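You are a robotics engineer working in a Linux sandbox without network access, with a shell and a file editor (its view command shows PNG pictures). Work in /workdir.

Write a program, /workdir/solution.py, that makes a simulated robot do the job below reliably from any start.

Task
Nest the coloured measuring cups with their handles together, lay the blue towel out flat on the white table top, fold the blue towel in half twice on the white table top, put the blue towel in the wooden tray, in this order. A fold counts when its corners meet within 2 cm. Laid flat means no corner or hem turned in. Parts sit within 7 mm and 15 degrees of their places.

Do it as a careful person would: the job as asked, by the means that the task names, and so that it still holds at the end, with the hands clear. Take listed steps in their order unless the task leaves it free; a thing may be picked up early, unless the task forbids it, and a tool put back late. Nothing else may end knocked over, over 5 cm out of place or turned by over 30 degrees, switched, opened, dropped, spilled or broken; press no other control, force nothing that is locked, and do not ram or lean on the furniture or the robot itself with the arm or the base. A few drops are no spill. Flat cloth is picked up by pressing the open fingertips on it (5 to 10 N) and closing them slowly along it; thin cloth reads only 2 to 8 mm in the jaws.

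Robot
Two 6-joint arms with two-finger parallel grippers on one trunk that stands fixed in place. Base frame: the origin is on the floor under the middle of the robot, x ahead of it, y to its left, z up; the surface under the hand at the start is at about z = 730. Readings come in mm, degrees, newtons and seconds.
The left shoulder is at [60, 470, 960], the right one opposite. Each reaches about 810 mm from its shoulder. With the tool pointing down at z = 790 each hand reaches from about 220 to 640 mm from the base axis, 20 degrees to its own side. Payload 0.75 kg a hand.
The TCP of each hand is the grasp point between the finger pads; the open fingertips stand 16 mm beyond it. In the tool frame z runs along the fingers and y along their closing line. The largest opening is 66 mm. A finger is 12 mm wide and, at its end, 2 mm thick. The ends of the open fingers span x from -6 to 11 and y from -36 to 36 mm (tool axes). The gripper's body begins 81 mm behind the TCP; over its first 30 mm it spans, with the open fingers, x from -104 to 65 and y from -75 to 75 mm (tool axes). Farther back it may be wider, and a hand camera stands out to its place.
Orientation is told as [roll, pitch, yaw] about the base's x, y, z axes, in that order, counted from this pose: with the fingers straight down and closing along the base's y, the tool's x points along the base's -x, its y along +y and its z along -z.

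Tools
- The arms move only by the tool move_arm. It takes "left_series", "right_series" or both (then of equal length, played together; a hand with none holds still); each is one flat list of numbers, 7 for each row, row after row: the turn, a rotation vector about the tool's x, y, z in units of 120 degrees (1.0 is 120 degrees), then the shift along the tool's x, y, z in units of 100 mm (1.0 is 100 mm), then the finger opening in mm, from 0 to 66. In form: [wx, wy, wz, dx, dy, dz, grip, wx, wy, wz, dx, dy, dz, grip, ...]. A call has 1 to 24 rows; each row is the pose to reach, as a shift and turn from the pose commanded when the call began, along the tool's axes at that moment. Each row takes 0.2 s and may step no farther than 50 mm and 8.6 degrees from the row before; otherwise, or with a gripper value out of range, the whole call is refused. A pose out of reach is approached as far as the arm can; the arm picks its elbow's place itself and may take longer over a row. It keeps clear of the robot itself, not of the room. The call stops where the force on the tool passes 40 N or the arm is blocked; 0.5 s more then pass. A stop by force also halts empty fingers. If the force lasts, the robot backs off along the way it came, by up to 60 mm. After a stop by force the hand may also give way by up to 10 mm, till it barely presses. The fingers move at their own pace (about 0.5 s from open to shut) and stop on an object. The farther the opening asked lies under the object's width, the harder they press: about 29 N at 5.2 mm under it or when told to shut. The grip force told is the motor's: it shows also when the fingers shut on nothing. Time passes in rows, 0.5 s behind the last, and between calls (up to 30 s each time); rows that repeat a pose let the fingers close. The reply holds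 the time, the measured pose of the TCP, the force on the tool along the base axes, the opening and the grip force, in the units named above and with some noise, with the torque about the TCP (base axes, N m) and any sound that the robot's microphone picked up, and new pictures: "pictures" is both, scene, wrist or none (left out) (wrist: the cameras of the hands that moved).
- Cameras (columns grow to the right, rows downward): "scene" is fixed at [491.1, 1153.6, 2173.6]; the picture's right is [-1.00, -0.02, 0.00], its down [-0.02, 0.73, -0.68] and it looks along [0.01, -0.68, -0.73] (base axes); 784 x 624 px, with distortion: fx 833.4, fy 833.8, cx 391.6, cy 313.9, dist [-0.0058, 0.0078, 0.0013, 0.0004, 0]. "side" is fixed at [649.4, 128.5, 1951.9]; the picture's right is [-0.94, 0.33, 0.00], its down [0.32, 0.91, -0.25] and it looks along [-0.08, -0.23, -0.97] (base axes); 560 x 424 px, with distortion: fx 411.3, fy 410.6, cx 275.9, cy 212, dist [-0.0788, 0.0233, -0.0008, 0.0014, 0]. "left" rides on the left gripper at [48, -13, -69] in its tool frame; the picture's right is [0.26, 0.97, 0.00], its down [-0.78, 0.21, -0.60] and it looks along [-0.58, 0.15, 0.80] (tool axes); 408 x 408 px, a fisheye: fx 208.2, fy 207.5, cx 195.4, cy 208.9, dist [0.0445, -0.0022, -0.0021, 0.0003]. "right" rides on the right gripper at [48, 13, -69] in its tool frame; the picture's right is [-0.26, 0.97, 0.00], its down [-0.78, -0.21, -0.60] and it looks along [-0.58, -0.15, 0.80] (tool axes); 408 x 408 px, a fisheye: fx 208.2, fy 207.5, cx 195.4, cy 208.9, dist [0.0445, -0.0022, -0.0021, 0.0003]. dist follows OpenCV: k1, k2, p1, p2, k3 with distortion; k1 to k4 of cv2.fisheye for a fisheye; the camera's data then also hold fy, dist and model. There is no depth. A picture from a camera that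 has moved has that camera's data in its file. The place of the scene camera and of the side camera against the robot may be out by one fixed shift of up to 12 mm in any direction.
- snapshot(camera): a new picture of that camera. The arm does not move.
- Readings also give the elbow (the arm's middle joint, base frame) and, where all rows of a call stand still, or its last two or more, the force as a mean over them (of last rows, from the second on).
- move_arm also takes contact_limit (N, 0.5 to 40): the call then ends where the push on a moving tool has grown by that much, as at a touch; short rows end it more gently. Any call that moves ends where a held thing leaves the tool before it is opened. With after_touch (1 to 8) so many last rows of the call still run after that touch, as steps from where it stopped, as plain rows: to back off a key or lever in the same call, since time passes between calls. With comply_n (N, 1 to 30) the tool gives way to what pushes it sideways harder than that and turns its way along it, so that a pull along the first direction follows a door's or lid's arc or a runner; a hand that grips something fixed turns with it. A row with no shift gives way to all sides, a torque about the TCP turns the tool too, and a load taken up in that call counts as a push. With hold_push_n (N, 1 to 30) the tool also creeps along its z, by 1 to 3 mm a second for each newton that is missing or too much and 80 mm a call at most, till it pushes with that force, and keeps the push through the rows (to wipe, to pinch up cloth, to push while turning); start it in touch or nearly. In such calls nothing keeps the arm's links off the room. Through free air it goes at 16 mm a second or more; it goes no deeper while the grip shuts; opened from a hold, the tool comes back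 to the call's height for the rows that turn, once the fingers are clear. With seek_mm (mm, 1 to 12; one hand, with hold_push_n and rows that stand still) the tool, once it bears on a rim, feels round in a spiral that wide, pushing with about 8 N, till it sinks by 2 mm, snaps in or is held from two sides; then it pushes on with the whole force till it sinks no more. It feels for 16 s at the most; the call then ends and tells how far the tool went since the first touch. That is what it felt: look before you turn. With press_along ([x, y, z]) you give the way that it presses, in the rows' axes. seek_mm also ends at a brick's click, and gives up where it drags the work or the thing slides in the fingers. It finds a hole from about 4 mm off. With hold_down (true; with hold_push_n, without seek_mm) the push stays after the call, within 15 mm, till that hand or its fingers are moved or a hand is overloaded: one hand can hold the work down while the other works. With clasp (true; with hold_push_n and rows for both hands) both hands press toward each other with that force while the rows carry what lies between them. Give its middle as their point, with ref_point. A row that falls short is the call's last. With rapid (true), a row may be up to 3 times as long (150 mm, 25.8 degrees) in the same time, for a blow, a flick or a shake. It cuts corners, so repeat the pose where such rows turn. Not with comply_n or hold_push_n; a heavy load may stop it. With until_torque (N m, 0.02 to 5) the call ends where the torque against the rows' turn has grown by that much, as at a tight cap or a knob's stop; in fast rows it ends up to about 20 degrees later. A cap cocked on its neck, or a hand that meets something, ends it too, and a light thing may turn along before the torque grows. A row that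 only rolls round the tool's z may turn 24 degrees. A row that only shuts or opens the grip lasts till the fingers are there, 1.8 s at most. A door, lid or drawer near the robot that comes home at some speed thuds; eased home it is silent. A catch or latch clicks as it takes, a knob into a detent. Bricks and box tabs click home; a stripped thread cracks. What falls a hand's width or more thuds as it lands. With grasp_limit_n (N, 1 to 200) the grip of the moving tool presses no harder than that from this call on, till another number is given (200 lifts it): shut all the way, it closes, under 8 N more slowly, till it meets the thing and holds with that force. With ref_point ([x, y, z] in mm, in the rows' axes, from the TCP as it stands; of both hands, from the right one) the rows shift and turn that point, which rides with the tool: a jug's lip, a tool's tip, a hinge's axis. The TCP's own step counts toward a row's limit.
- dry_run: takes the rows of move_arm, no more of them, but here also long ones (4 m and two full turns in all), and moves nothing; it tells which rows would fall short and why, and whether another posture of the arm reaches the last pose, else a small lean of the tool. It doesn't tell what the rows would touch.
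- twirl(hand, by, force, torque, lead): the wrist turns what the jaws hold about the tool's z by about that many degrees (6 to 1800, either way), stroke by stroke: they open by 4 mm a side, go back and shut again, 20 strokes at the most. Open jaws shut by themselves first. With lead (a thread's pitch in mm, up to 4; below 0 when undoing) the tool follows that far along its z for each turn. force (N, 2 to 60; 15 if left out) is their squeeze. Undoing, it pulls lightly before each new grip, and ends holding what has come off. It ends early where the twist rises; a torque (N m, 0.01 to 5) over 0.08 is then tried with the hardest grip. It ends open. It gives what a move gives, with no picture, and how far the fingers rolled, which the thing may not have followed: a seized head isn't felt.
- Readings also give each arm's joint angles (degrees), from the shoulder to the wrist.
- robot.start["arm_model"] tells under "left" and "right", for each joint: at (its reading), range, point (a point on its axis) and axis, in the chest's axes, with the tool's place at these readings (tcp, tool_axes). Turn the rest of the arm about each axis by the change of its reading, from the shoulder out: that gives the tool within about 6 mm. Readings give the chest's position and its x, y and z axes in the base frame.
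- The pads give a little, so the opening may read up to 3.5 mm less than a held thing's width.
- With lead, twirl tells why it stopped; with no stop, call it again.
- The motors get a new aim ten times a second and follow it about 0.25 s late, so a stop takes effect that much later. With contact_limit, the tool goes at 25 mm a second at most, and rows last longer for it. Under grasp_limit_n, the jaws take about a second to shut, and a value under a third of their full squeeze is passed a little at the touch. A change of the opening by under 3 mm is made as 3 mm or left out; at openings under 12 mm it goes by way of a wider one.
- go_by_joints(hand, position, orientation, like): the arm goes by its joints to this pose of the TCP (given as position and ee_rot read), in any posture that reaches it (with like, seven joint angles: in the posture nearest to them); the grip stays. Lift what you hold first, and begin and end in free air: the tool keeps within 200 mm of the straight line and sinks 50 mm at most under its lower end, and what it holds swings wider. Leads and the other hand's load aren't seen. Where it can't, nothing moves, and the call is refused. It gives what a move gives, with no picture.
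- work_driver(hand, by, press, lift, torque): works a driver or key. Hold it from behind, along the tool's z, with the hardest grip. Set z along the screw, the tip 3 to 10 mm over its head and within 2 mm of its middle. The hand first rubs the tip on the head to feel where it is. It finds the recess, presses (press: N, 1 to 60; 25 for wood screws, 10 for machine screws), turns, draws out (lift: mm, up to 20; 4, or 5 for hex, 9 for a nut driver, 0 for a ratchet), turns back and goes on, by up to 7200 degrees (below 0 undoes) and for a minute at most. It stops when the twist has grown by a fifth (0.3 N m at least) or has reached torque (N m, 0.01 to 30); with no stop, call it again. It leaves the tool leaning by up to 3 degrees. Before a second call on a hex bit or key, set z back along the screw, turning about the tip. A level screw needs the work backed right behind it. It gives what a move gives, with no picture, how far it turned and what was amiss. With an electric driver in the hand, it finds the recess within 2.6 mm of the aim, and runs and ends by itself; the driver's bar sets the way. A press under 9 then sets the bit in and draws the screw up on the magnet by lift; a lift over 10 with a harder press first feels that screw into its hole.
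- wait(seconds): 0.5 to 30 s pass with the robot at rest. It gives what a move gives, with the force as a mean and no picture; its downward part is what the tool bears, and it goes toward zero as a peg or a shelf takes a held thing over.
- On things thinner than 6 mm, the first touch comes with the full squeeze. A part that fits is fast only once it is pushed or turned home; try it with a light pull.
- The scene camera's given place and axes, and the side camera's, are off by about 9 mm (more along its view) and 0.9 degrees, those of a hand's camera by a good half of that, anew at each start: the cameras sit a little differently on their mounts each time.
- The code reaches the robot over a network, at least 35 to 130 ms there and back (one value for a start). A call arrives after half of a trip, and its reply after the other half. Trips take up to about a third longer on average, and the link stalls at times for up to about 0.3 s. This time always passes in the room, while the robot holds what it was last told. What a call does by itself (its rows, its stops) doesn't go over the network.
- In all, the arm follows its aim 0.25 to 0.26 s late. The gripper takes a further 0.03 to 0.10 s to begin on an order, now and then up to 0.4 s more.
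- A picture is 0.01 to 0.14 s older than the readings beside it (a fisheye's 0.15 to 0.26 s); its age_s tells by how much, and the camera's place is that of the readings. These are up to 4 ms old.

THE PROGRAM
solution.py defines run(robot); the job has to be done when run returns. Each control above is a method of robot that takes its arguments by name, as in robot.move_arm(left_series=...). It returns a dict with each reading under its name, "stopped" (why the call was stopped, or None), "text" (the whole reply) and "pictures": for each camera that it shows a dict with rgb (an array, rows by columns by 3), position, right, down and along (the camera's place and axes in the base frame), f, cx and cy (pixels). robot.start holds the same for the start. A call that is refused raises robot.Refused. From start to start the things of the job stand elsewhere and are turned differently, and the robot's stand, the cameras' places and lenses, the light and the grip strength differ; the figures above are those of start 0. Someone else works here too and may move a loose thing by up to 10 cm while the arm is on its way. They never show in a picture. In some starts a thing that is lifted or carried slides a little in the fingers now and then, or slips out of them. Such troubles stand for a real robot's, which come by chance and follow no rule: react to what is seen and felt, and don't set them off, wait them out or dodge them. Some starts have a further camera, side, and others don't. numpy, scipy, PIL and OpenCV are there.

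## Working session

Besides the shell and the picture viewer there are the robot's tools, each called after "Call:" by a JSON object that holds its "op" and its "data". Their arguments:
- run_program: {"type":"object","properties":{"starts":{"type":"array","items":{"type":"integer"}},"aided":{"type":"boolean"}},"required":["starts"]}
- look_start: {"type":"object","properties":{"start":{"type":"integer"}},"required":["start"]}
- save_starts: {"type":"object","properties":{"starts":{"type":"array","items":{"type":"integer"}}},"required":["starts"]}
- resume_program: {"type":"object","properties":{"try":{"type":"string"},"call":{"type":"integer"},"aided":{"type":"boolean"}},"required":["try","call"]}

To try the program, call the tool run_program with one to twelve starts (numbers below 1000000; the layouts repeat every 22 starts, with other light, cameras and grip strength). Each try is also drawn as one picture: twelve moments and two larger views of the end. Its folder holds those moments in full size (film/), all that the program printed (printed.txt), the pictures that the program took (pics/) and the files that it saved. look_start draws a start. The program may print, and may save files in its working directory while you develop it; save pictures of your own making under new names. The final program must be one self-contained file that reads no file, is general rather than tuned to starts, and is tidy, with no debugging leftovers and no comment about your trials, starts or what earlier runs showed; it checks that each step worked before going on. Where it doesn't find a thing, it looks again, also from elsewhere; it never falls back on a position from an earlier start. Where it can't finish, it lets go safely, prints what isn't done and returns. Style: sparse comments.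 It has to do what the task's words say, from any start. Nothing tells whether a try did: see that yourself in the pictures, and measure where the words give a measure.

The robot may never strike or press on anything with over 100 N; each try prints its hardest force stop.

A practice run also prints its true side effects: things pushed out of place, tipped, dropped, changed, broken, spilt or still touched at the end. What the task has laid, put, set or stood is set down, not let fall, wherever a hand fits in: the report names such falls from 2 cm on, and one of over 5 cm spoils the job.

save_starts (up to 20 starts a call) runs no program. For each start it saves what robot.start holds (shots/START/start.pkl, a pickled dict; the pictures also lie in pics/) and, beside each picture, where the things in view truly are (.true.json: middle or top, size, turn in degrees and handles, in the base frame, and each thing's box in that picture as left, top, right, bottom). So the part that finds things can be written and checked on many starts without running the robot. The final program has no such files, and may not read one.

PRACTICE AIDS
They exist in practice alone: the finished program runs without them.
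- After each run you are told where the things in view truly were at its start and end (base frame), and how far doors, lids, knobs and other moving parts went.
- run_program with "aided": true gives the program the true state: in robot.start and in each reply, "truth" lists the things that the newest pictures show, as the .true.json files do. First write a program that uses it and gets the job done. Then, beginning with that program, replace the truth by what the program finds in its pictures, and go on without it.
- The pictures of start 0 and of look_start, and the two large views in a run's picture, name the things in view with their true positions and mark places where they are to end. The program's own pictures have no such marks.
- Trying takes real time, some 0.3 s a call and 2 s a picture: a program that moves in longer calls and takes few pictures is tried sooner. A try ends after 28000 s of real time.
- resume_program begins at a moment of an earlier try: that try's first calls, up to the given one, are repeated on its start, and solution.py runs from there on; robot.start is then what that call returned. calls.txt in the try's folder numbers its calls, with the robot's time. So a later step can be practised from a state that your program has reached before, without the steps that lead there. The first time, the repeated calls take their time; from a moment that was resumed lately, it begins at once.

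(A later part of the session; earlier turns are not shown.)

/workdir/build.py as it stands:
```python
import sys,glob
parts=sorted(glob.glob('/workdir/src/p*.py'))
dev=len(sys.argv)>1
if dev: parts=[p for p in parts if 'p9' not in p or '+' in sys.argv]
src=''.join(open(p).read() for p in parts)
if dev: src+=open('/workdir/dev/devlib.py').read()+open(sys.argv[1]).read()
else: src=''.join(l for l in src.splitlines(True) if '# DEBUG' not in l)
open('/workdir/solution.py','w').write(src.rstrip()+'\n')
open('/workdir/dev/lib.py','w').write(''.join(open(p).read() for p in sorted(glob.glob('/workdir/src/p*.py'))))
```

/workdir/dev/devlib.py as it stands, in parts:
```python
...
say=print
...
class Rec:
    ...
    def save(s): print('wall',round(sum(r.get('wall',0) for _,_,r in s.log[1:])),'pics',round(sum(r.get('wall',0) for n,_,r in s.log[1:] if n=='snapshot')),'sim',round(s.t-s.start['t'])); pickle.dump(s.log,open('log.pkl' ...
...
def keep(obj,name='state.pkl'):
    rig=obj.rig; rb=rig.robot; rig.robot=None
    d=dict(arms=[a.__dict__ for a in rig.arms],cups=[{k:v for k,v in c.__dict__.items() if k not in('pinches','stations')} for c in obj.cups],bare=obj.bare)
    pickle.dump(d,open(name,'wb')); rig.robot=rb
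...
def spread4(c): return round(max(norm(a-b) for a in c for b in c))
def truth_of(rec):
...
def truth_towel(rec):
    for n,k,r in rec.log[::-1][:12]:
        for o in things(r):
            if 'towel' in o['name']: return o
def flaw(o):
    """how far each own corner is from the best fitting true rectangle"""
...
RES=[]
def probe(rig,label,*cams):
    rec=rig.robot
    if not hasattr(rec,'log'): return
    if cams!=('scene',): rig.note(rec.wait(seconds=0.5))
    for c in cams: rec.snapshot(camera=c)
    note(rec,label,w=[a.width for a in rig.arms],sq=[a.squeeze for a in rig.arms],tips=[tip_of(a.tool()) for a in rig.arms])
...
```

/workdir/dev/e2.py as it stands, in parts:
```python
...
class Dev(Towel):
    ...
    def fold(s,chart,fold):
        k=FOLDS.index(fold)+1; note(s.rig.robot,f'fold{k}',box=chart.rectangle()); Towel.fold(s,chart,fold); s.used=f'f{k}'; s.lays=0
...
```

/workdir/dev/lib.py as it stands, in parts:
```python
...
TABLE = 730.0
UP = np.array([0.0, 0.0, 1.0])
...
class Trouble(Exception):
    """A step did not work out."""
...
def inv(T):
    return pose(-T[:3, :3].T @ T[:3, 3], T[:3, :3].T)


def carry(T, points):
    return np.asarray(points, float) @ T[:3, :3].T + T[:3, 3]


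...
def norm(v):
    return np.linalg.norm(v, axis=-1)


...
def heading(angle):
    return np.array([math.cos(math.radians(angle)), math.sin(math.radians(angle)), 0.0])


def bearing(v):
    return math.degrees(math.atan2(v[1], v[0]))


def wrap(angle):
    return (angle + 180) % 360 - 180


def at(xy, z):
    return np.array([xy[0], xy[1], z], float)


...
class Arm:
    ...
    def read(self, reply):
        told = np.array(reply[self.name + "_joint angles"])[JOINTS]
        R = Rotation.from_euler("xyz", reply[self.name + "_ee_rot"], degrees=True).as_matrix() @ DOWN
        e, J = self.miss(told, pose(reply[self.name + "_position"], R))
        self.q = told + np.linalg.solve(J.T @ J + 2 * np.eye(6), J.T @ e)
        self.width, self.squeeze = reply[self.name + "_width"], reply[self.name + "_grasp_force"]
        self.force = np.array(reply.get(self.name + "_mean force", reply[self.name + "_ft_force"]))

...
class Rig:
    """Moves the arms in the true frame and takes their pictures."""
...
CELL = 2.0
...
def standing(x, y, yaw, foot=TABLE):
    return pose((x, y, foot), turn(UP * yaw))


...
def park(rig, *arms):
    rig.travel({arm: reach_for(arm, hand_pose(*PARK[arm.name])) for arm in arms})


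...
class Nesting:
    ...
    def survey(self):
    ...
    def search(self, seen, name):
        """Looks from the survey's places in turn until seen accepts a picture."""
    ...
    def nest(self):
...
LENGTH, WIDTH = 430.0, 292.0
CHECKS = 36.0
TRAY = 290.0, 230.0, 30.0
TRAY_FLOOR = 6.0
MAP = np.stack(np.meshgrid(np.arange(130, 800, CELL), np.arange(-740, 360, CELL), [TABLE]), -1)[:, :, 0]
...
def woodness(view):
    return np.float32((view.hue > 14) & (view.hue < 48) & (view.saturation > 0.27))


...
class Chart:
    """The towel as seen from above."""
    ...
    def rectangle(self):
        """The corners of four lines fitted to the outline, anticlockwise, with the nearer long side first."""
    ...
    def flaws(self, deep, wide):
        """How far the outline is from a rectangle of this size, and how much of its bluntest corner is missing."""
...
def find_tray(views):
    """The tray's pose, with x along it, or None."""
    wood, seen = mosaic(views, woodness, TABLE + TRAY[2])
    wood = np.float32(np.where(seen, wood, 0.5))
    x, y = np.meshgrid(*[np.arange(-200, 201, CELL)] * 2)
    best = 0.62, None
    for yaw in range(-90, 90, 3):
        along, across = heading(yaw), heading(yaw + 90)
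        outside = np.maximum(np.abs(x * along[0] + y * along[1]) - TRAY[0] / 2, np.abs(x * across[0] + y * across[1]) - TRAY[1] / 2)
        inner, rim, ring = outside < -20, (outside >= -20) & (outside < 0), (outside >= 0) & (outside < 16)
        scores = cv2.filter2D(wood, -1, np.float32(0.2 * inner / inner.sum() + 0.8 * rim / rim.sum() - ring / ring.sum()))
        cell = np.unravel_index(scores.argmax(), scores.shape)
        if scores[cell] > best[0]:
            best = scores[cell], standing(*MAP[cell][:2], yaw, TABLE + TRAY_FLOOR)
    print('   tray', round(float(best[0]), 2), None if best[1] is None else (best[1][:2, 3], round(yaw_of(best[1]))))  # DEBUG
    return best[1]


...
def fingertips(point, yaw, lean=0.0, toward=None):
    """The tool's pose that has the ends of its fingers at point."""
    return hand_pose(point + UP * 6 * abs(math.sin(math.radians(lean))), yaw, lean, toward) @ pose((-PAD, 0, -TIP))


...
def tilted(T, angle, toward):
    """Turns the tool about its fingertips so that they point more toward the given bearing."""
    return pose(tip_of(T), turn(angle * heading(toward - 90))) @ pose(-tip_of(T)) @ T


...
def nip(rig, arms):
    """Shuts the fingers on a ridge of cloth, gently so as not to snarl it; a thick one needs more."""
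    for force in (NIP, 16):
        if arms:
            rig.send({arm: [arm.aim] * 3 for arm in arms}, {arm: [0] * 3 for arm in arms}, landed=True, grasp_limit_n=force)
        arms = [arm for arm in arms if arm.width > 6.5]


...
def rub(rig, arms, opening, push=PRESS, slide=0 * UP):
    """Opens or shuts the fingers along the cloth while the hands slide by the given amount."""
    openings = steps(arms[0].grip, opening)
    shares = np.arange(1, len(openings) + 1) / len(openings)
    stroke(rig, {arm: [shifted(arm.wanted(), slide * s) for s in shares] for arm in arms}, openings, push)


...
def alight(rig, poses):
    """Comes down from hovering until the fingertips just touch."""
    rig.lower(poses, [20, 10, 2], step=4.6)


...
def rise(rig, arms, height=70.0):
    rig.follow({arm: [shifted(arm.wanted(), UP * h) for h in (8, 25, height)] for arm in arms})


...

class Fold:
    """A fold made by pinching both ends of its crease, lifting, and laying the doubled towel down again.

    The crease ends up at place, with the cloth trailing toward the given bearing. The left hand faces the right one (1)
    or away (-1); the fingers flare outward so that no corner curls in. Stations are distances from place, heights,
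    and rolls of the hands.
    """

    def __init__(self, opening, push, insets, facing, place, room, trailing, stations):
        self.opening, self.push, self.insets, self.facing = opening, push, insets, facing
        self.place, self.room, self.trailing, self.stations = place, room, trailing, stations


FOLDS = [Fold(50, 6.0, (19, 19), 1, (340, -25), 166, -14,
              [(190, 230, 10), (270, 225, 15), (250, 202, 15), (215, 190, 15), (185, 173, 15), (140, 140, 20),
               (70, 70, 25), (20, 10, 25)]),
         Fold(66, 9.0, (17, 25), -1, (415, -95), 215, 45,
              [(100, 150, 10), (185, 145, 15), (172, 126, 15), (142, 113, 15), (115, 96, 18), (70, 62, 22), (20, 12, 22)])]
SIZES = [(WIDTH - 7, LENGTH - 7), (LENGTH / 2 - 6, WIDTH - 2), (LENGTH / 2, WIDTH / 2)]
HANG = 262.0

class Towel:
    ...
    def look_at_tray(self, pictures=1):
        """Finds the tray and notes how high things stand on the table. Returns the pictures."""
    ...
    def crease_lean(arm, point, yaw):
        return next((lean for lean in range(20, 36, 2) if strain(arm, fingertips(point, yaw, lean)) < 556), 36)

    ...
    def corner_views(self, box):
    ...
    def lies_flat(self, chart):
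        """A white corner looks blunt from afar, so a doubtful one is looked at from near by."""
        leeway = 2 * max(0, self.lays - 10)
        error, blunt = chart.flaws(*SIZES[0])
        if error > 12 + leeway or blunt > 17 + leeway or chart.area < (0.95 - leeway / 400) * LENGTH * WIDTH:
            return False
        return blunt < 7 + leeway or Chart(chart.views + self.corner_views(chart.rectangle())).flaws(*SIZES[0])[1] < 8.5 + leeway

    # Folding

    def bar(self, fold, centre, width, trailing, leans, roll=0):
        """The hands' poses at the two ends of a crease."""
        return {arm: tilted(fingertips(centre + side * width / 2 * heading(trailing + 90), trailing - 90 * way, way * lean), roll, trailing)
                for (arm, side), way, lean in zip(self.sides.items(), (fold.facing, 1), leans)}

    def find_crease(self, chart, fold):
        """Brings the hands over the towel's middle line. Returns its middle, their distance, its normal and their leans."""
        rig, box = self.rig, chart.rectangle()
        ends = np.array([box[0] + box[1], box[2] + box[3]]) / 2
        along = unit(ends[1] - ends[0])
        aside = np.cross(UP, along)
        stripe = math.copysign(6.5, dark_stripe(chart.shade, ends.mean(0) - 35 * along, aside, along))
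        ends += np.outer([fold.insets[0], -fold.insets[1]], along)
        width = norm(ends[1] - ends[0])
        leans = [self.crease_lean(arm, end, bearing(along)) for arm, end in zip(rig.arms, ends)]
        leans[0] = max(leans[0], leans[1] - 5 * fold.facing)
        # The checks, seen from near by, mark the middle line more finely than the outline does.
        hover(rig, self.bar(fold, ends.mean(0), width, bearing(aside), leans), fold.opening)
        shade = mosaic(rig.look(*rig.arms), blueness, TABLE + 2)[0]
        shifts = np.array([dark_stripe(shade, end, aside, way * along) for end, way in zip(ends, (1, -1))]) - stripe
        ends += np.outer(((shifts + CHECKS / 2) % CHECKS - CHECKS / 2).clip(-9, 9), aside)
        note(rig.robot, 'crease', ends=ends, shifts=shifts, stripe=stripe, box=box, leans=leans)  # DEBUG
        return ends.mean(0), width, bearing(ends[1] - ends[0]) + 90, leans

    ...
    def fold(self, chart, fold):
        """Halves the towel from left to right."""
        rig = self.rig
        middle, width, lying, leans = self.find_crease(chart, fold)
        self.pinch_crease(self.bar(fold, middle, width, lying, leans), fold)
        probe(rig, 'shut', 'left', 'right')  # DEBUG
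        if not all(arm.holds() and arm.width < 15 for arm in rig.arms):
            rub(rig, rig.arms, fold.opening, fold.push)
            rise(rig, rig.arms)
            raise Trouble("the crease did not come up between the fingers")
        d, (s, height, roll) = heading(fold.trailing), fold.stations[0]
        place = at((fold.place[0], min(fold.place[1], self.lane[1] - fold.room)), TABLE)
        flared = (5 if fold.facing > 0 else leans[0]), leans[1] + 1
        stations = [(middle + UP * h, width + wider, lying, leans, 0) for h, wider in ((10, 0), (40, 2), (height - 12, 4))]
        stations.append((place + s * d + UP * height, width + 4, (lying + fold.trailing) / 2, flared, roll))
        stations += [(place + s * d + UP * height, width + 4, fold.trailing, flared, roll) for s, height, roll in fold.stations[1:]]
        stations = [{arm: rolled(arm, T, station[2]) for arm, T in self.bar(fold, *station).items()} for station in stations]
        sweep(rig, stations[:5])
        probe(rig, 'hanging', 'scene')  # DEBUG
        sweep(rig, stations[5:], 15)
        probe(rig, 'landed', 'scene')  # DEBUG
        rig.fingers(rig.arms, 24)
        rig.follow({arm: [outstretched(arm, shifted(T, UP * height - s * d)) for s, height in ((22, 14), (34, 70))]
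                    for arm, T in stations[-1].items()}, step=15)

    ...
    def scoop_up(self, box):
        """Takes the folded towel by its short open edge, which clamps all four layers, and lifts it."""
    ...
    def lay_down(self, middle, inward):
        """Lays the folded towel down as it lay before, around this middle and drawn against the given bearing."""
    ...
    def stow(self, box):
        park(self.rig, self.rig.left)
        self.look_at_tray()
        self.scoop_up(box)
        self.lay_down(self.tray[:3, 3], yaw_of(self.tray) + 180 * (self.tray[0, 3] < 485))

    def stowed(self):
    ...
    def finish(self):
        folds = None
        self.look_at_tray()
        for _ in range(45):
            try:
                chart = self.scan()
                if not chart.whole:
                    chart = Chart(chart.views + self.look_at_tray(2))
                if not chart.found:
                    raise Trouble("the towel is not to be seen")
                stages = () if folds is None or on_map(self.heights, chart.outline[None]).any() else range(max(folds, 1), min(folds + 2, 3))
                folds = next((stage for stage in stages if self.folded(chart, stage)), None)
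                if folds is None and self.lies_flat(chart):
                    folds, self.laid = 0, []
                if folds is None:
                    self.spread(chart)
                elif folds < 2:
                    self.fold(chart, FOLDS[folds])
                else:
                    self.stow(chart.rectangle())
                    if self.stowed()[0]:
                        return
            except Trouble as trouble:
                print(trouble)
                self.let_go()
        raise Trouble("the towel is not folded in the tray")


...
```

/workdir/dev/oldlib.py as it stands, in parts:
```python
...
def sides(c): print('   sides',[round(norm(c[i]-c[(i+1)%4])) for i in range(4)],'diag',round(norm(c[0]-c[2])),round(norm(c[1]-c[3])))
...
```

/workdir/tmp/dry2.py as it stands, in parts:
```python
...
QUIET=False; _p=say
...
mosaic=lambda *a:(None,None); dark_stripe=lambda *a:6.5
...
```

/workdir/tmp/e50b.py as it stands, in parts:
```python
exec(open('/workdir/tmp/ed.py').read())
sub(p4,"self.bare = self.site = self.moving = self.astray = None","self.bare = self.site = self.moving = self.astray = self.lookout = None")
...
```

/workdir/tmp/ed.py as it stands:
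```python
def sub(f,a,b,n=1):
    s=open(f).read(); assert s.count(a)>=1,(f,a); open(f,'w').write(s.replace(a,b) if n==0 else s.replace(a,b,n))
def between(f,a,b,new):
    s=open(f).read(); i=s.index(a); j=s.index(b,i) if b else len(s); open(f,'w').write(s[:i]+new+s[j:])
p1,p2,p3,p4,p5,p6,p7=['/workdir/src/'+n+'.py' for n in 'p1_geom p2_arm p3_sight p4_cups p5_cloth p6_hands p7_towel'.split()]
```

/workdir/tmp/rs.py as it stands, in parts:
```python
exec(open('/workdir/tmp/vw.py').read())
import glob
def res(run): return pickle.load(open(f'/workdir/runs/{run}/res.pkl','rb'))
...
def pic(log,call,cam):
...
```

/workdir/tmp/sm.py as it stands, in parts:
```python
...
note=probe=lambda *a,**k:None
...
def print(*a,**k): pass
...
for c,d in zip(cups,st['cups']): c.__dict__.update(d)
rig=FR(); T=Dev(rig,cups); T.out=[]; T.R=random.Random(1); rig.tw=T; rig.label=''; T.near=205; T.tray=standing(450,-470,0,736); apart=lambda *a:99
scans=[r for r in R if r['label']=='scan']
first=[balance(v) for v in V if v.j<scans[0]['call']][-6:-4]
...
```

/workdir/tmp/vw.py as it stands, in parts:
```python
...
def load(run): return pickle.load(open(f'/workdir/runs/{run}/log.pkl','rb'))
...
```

```bash
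cd /workdir && cat > tmp/e.py <<'E'
exec(open('/workdir/tmp/ed.py').read())
between(p7,'class Fold:','SIZES = ','''class Fold:
    """A fold made by pinching both ends of its crease, lifting, and laying the doubled towel down again.

    The crease ends up at place, with the cloth trailing toward the given bearing. The hands face each other (1) or
    stand back to back (-1). Stations are distances from place, heights, rolls of the hands, and the share of their
    lean that they keep: a hand that rights itself before the corners have landed makes them curl.
    """

    def __init__(self, opening, push, insets, facing, place, room, trailing, stations):
        self.opening, self.push, self.insets, self.facing = opening, push, insets, facing
        self.place, self.room, self.trailing, self.stations = place, room, trailing, stations


FOLDS = [Fold(50, 6.0, (18, 18), 1, (340, -25), 166, -12,
              [(190, 230, 10, 1), (270, 225, 15, 1), (250, 202, 15, 1), (215, 190, 15, 1), (185, 173, 15, 1),
               (140, 140, 20, 0.85), (70, 70, 22, 0.5), (20, 10, 25, 0.25)]),
         Fold(66, 9.0, (17, 25), -1, (415, -95), 215, 45,
              [(100, 150, 10, 1), (185, 145, 15, 1), (172, 126, 15, 1), (142, 113, 15, 1), (115, 96, 18, 1),
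               (70, 62, 22, 0.9), (20, 12, 22, 0.8)])]
''')
sub(p7,'''        return {arm: tilted(fingertips(centre + side * width / 2 * heading(trailing + 90), trailing - 90 * way, way * lean), roll, trailing)
                for (arm, side), way, lean in zip(self.sides.items(), (fold.facing, 1), leans)}''','''        return {arm: tilted(fingertips(centre + side * width / 2 * heading(trailing + 90), trailing - 90 * side * fold.facing,
                                       side * fold.facing * lean), roll, trailing)
                for (arm, side), lean in zip(self.sides.items(), leans)}''')
between(p7,"        d, (s, height, roll) = heading(fold.trailing)","        stations = [{arm: rolled",'''        d = heading(fold.trailing)
        place = at((fold.place[0], min(fold.place[1], self.lane[1] - fold.room)), TABLE)
        stations = [(middle + UP * h, width + wider, lying, leans, 0) for h, wider in ((10, 0), (40, 2), (fold.stations[0][1] - 12, 4))]
        stations += [(place + s * d + UP * height, width + 4, fold.trailing if k else (lying + fold.trailing) / 2, share * leans, roll)
                     for k, (s, height, roll, share) in enumerate(fold.stations)]
''')
sub(p7,"leans = [self.crease_lean(arm, end, bearing(along)) for arm, end in zip(rig.arms, ends)]","leans = np.array([self.crease_lean(arm, end, bearing(along)) for arm, end in zip(rig.arms, ends)])")
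sub(p7,"leans[1] - 5 * fold.facing)","leans[1] - 3 * fold.facing)")
E
python3 tmp/e.py && python3 build.py dev/e2.py && python3 tmp/dry2.py 2>&1 | cut -c1-210 | grep -v double
cat > tmp/tr2.py <<'E'
exec(open('/workdir/tmp/rs.py').read())
D=pickle.load(open('/workdir/tmp/trayviews.pkl','rb'))
rows=[]
for r,v,c,yaw in D:
    T=standing(*c[:2],yaw+90,736); o=(np.abs(carry(inv(T),MAP)[...,:2])-[142.5,112.5]).max(-1)
    s,seen=mosaic([v],lambda v:v.saturation,TABLE+30); h,_=mosaic([v],lambda v:v.hue,TABLE+30)
    f=lambda m,a:np.percentile(a[m&seen],[10,50,90]) if (m&seen).sum()>10 else np.zeros(3)
    rim=(o>-14)&(o<-2); ring=(o>5)&(o<20); inner=o<-35
    rows.append(np.r_[f(rim,s)*100,f(ring,s)*100,f(inner,s)*100,f(rim,h),(rim&seen).sum()/rim.sum()*100])
rows=np.array(rows); say('rim sat, ring sat, inner sat, rim hue, seen'); say(np.percentile(rows,[0,5,25,50,75,95,100],axis=0).round())
E
python3 tmp/tr2.py
```

```text
== 255 (420, 240) (555, -499, -3) mid -98.0 site (array([440., -75., 730.]), 0)
   apart {'scan': 33, 'fold1': 32, 'fold2': 21}
== 205 (410, 280) (493, -441, 8) mid -55.0 site (array([430., -65., 730.]), 0)
   apart {'scan': 30, 'fold1': 26, 'fold2': 18}
== 255 (410, 180) (458, -545, 1) mid -130.0 site (array([ 440., -110.,  730.]), -4)
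     ! near left tip [364.  94. 751.] wrist [467.  88. 939.] q [ 42.  58.  58.  21.  85. -53.] step 8 touch True
     ! fold1 left tip [ 317. -112.  774.] wrist [184. -78. 939.] q [ 77.  59.  57. -43.  52. 103.] step 16 touch False
   apart {'scan': 31, 'fold1': 37, 'fold2': 26}
== 255 (520, 180) (458, -545, 1) mid -130.0 site (array([ 460., -115.,  730.]), -12)
     ! fold1 left tip [339. -98. 774.] wrist [216. -65. 946.] q [ 73.  57.  59. -39.  49.  88.] step 15 touch False
   apart {'scan': 31, 'fold1': 36, 'fold2': 26}
== 155 (450, 230) (431, -489, 11) mid -89.0 site (array([420., -75., 730.]), -4)
     ! rough2 right tip [ 505. -302.  843.] wrist [ 394. -269. 1024.] q [ 30.  21. 110. -40.  33. -96.] step 15 touch False
   apart {'scan': 31, 'fold1': 26, 'fold2': 21}
== 205 (410, 280) (369, -520, 5) mid -87.0 site (array([420., -75., 730.]), -4)
   apart {'scan': 31, 'fold1': 26, 'fold2': 21}
== 205 (410, 280) (484, -560, -6) mid -90.0 site (array([420., -75., 730.]), -4)
   apart {'scan': 31, 'fold1': 27, 'fold2': 21}
rim sat, ring sat, inner sat, rim hue, seen
[[ 22.  46.  56.   0.   2.   8.  10.  31.  35.  26.  28.  29.  57.]
 [ 32.  47.  60.   0.   2.   9.  31.  35.  38.  27.  29.  30.  63.]
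 [ 35.  50.  67.   1.   3.  12.  34.  37.  41.  27.  29.  30.  76.]
 [ 38.  53.  70.   1.   5.  17.  35.  39.  45.  28.  29.  31.  83.]
 [ 40.  57.  74.   2.   6.  24.  37.  42.  50.  28.  30.  31.  88.]
 [ 44.  60.  79.   3.   9.  60.  42.  46.  57.  29.  30.  32.  95.]
 [ 47.  64.  80.   4.  20.  69.  45.  52.  59.  30.  31. 220.  99.]]
```

```bash
cd /workdir && cat > tmp/tr3.py <<'E'
exec(open('/workdir/tmp/rs.py').read())
from multiprocessing import Pool
D=pickle.load(open('/workdir/tmp/trayviews.pkl','rb'))
def ft(views,measure,size,blind):
    wood,seen=mosaic(views,measure,TABLE+TRAY[2]); 
    x, y = np.meshgrid(*[np.arange(-200, 201, CELL)] * 2); best=0,None
    wood=np.float32(np.where(seen,wood,0.5)); seen=np.float32(seen)
    for yaw in range(-30,31,3):
        along, across = heading(yaw), heading(yaw + 90)
        outside = np.maximum(np.abs(x * along[0] + y * along[1]) - size[0] / 2, np.abs(x * across[0] + y * across[1]) - size[1] / 2)
        inner, rim, ring = outside < -20, (outside >= -20) & (outside < 0), (outside >= 0) & (outside < 16)
        if blind:
            m=lambda k:(cv2.filter2D(wood*seen,-1,np.float32(k/k.sum()))+0.05)/(cv2.filter2D(seen,-1,np.float32(k/k.sum()))+0.1)
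            scores=0.2*m(inner)+0.8*m(rim)-m(ring)
        else: scores = cv2.filter2D(wood, -1, np.float32(0.2 * inner / inner.sum() + 0.8 * rim / rim.sum() - ring / ring.sum()))
        cell = np.unravel_index(scores.argmax(), scores.shape)
        if scores[cell] > best[0]: best = scores[cell], (*MAP[cell][:2], yaw)
    return best
ramp=lambda v:np.float32((v.hue>14)&(v.hue<48))*((v.saturation-0.2)/0.2).clip(0,1)
def one(i):
    r,v,c,yaw=D[i]; out=[]
    for m,size,b in ((woodness,(290,230),0),(ramp,(290,230),0),(ramp,(290,230),1),(ramp,(286,226),0)):
        s,p=ft([v],m,size,b); out+=[s*100,norm(np.array(p[:2])-c[:2]),abs(wrap(2*(p[2]-yaw-90))/2)]
    return out
cv2.setNumThreads(1)
with Pool(8) as P: rows=np.array(P.map(one,range(len(D))))
say(np.percentile(rows,[0,5,25,50,75,95,100],axis=0).round())
say([(D[i][0],rows[i].round().tolist()) for i in rows[:,3].argsort()[:3]])
E
time python3 tmp/tr3.py; nproc; grep -h "tray" runs/054_*/dbg.txt | grep -v "^##" | awk '{print $2}' | sort | head -30 | tr '\n' ' '
```

```text
[[ 47.   0.   0.  44.   1.   0.  47.   0.   0.  47.   0.   0.]
 [ 54.   2.   0.  51.   2.   0.  61.   2.   0.  52.   1.   0.]
 [ 60.   3.   0.  56.   3.   0.  67.   3.   0.  59.   2.   0.]
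 [ 68.   4.   1.  64.   4.   1.  71.   4.   1.  68.   3.   1.]
 [ 73.   4.   1.  69.   4.   1.  75.   4.   1.  73.   4.   1.]
 [ 77.   6.   1.  74.   6.   1.  77.   6.   1.  79.   4.   1.]
 [ 82. 922.   6.  78. 922.   6.  79.   7.   2.  86.   5.   2.]]
[('049_start9', [48.0, 4.0, 1.0, 44.0, 5.0, 1.0, 67.0, 3.0, 1.0, 47.0, 3.0, 2.0]), ('049_start19', [47.0, 3.0, 0.0, 45.0, 3.0, 0.0, 47.0, 3.0, 0.0, 47.0, 4.0, 0.0]), ('054_start53', [49.0, 5.0, 1.0, 46.0, 5.0, 1.0, 68.0, 5.0, 1.0, 50.0, 2.0, 1.0])]
2
0.62 0.62 0.62 0.62 0.62 0.62 0.62 0.62 0.62 0.62 0.62 0.62 0.62 0.62 0.62 0.62 0.62 0.62 0.62 0.62 0.62 0.62 0.62 0.62 0.62 0.62 0.62 0.62 0.62 0.62 
real	1m19.872s
user	2m33.872s
sys	0m2.394s
```

```bash
cd /workdir && cat > tmp/e.py <<'E'
exec(open('/workdir/tmp/ed.py').read())
sub(p5,"    return np.float32((view.hue > 14) & (view.hue < 48) & (view.saturation > 0.27))","    return np.float32((view.hue > 14) & (view.hue < 48)) * (5 * view.saturation - 1).clip(0, 1)")
between(p5,"    wood = np.float32(np.where(seen, wood, 0.5))","        cell = np.unravel",'''    layers = np.float32(np.dstack([wood * seen, seen]))
    x, y = np.meshgrid(*[np.arange(-180, 181, CELL)] * 2)

    def mean(weights):
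        sums = cv2.filter2D(layers, -1, np.float32(weights / weights.sum()), borderType=cv2.BORDER_CONSTANT)
        return (sums[..., 0] + 0.07) / (sums[..., 1] + 0.14)

    best = 0.42, None
    for yaw in range(-90, 90, 3):
        along, across = heading(yaw), heading(yaw + 90)
        outside = np.maximum(np.abs(x * along[0] + y * along[1]) - TRAY[0] / 2, np.abs(x * across[0] + y * across[1]) - TRAY[1] / 2)
        scores = mean((outside < 0) * np.where(outside < -20, 0.1, 1)) - mean((outside >= 0) & (outside < 16))
''')
sub(p5,"TRAY = 290.0, 230.0, 30.0","TRAY = 288.0, 228.0, 30.0")
sub(p7,'''        self.look_at_tray()
        for _ in range(45):
            try:
''','''        for _ in range(45):
            try:
                if self.tray is None:
                    self.look_at_tray()
''')
sub(p7,'''        if error > 12 + leeway or blunt > 17 + leeway or chart.area < (0.95 - leeway / 400) * LENGTH * WIDTH:
            return False
''','''        if error > 12 + leeway or blunt > 17 + leeway or chart.area < (0.95 - leeway / 400) * LENGTH * WIDTH:
            return False
        if abs(bearing(np.diff(chart.rectangle(), axis=0)[0]) + 95) > 25:
            return False
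''')
E
python3 tmp/e.py; cat > dev/e3.py <<'E'
import random, traceback, os
def pairs(o):
    c=np.array(o['own_corners']); return round(norm(c[0]-c[1])),round(norm(c[2]-c[3]))
class Dev(Towel):
    used=None; o=None; views=0; stage=0; trials=0; var=None
    def mark(s,m): rec=s.rig.robot; s.out.append(m); print('##',m,len(rec.log)-1,round(rec.t),truth_of(rec))
    def scan(s):
        chart=Towel.scan(s); rec=s.rig.robot; s.o=o=truth_towel(rec); share=chart.area/LENGTH/WIDTH; used,s.used=s.used,None; s.last=used
        note(rec,'scan',share=share,used=used,laid=list(s.laid),truth=o)
        if o is None: s.mark('?')
        elif used=='F': s.mark('F'+'/'.join(map(str,flaw(o))))
        elif used=='rough': s.mark('r')
        elif used=='f1': s.mark(f'h{max(pairs(o))}')
        elif used=='f2': s.mark(f"q{spread4(np.array(o['own_corners']))}")
        elif used=='st': s.mark(f"e{spread4(np.array(o['own_corners']))}")
        return chart
    def trail(s):
        l=Towel.trail(s); s.mark(f't{l:.0f}'); return l
    def lies_flat(s,chart):
        o=s.o; rec=s.rig.robot
        if o is None or not chart.whole or o['lies_open']<0.93 or chart.area<0.9*LENGTH*WIDTH: return False
        f=flaw(o); fl=chart.flaws(*SIZES[0])
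        if fl[0]<20 and fl[1]<20 and s.views<2 and s.last:
            s.views+=1; note(rec,'closeups',flaw=f,flaws=Chart(chart.views+s.corner_views(chart.rectangle())).flaws(*SIZES[0]),far=fl)
        return f.max()<=9 and o['lies_open']>=0.97 or (s.lays>=3 or rec.t>LIMIT-350) and f.max()<=28 and o['lies_open']>=0.95
    def folded(s,chart,folds):
        share=chart.area/LENGTH/WIDTH; note(s.rig.robot,'folded',folds=folds,flaws=chart.flaws(*SIZES[folds]),share=share,truth=truth_towel(s.rig.robot))
        return chart.whole and abs(share*2**folds-0.98)<0.25
    def vary(s,fold):
        s.var=s.R.choice([5,9,13,17]),s.R.choice([54,66,66]),s.R.choice('TL'); fold.push,fold.opening=s.var[:2]
    def pinch_crease(s,poses,fold):
        rig=s.rig
        if fold is FOLDS[0] or s.var[2]=='T': Towel.pinch_crease(s,poses,fold)
        else:
            for arm in rig.arms: alight(rig,{arm:poses[arm]}); rub(rig,[arm],11,fold.push)
            nip(rig,rig.arms)
        note(rig.robot,'var',var=s.var if fold is FOLDS[1] else None)
    def fold(s,chart,fold):
        rig=s.rig; k=FOLDS.index(fold)+1
        if k==2:
            for n in range(s.trials):
                if n and n%3==0: chart=s.scan()
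                s.vary(fold); note(rig.robot,'trial',n=n); middle,width,lying,leans=s.find_crease(chart,fold)
                s.pinch_crease(s.bar(fold,middle,width,lying,leans),fold); probe(rig,'shut','left','right')
                rub(rig,rig.arms,fold.opening,9); rise(rig,rig.arms)
            if s.trials: s.used='f1'; chart=s.scan()
            s.trials=0 if s.trials else 12; s.vary(fold); s.out.append(str(s.var).replace(' ','').replace("'",''))
        note(rig.robot,f'fold{k}',box=chart.rectangle()); Towel.fold(s,chart,fold); s.used=f'f{k}'; s.lays=0
    def pick(s):
        d=s.R.choice([32,42]); s.scoop=(d,s.R.choice([5,8]),s.R.choice([68,50]),*s.R.choice([(d+6,5),(d+6,0.5),(22,0.5)]))
    def stow(s,box):
        rig=s.rig; first=box
        for n in range(3):
            s.pick(); note(rig.robot,'stowtrial',scoop=s.scoop,box=box,truth=s.o); park(rig,rig.left); s.scoop_up(box); s.lay_down(first.mean(0),135); s.used='st'
            chart=s.scan(); box=chart.rectangle()
            if not s.folded(chart,2): raise Trouble('spoilt')
        s.pick(); note(rig.robot,'stow',scoop=s.scoop,box=box,truth=s.o); Towel.stow(s,box)
    def stowed(s):
        ok,seen=Towel.stowed(s); o=truth_towel(s.rig.robot); note(s.rig.robot,'stowed',ok=ok,truth=o)
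        s.mark(f"s{o and spread4(np.array(o['own_corners']))}{'+' if ok else '-'}"); return ok,seen
    def let_go(s):
        import sys; e=sys.exc_info()[1]
        if e is not None: note(s.rig.robot,'trouble',e=str(e)); s.used=None; s.mark('!'+str(e)[-9:].replace(' ','_'))
        Towel.let_go(s)
def run(robot):
    global QUIET; QUIET=True
    rec=Rec(robot); rec.limit=LIMIT; out=[]; R=random.Random(int(abs(robot.start['left_position'][0]*977+robot.start['right_position'][1]*131)*10))
    m=re.search(r'start(\d+)',os.getcwd())
    try:
        rig=Rig(rec); rec.rig=rig; N=Nesting(rig); N.survey(); keep(N,'survey.pkl')
        N.nest(); park(rig,*rig.arms); keep(N); T=Dev(rig,N.cups); T.out=out; T.R=R; T.trials=12*(int(m[1])%2 if m else R.randrange(2)); T.mark(f'N{round(rec.t)}/{len(N.failed)}')
        for k in range(6):
            try:
                T.finish(); T.mark(f'DONE{rec.t:.0f}')
                if rec.t>LIMIT-300: break
            except Trouble as e: T.mark('!!'+str(e)[-9:])
            except Exception as e: print(traceback.format_exc()); T.mark('CRASH '+repr(e)[:40]); T.let_go()
    except (Trouble,Timeout) as e: out.append('END '+str(e))
    finally: rec.save(); pickle.dump(RES,open('res.pkl','wb')); say(' '.join(out))
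LIMIT=1650
E
python3 build.py dev/e3.py && cat > tmp/a2.py <<'E'
exec(open('/workdir/tmp/rs.py').read())
D=pickle.load(open('/workdir/tmp/trayviews.pkl','rb'))
for i in range(0,78,11):
    r,v,c,yaw=D[i]; t=time.time(); T=find_tray([v]); say(r,c,round(yaw+90),round(time.time()-t,1))
E
python3 tmp/a2.py 2>&1 | cut -c1-100; sed -i 's/T.out=\[\]; /T.out=[]; T.trials=2; /' tmp/sm.py; timeout 500 python3 tmp/sm.py e3.py 2>&1 | cut -c1-200
```

```text
   tray 0.74 (array([ 552., -502.]), -3)
054_start44 [ 552.7 -498.3  730. ] -3 2.1
   tray 0.6 (array([ 378., -490.]), -9)
054_start53 [ 376.  -489.8  730. ] -8 1.9
   tray 0.7 (array([ 462., -560.]), 3)
054_start60 [ 462.5 -556.4  730. ] 2 1.8
   tray 0.74 (array([ 550., -502.]), -3)
050_start22 [ 551.4 -499.   730. ] -3 1.8
   tray 0.72 (array([ 454., -552.]), 0)
050_start35 [ 454.3 -550.2  730. ] 1 2.0
   tray 0.73 (array([ 514., -462.]), -3)
049_start2 [ 515.3 -458.8  730. ] -2 2.2
   tray 0.67 (array([ 362., -458.]), 3)
049_start14 [ 361.  -457.1  730. ] 4 2.3
   tray 0.68 (array([ 398., -478.]), 15)
049_start21 [ 395.8 -475.6  730. ] 15 2.1
[ 450. -470.  736.] -68.0
328 0 0.17 False None  1
464 0 0.28 False None  1
575 0 0.95 False F  1
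644 0 0.96 False F  1
723 0 0.97 True rough  1
790 0 0.98 True F  1
846 1 0.49 False None  1
True
spoilt
834 1 0.49 False None  1
True
spoilt
['t304', 't366', 't364', 'h8', '(17,66,L)', 'e296', 't366', '(17,66,T)', 'e296']
```

```bash
cd /workdir && df -h /workdir | tail -1 && du -sh runs
```

```text
/dev/vda        252G   11G   71G  13% /
8.1G	runs
```

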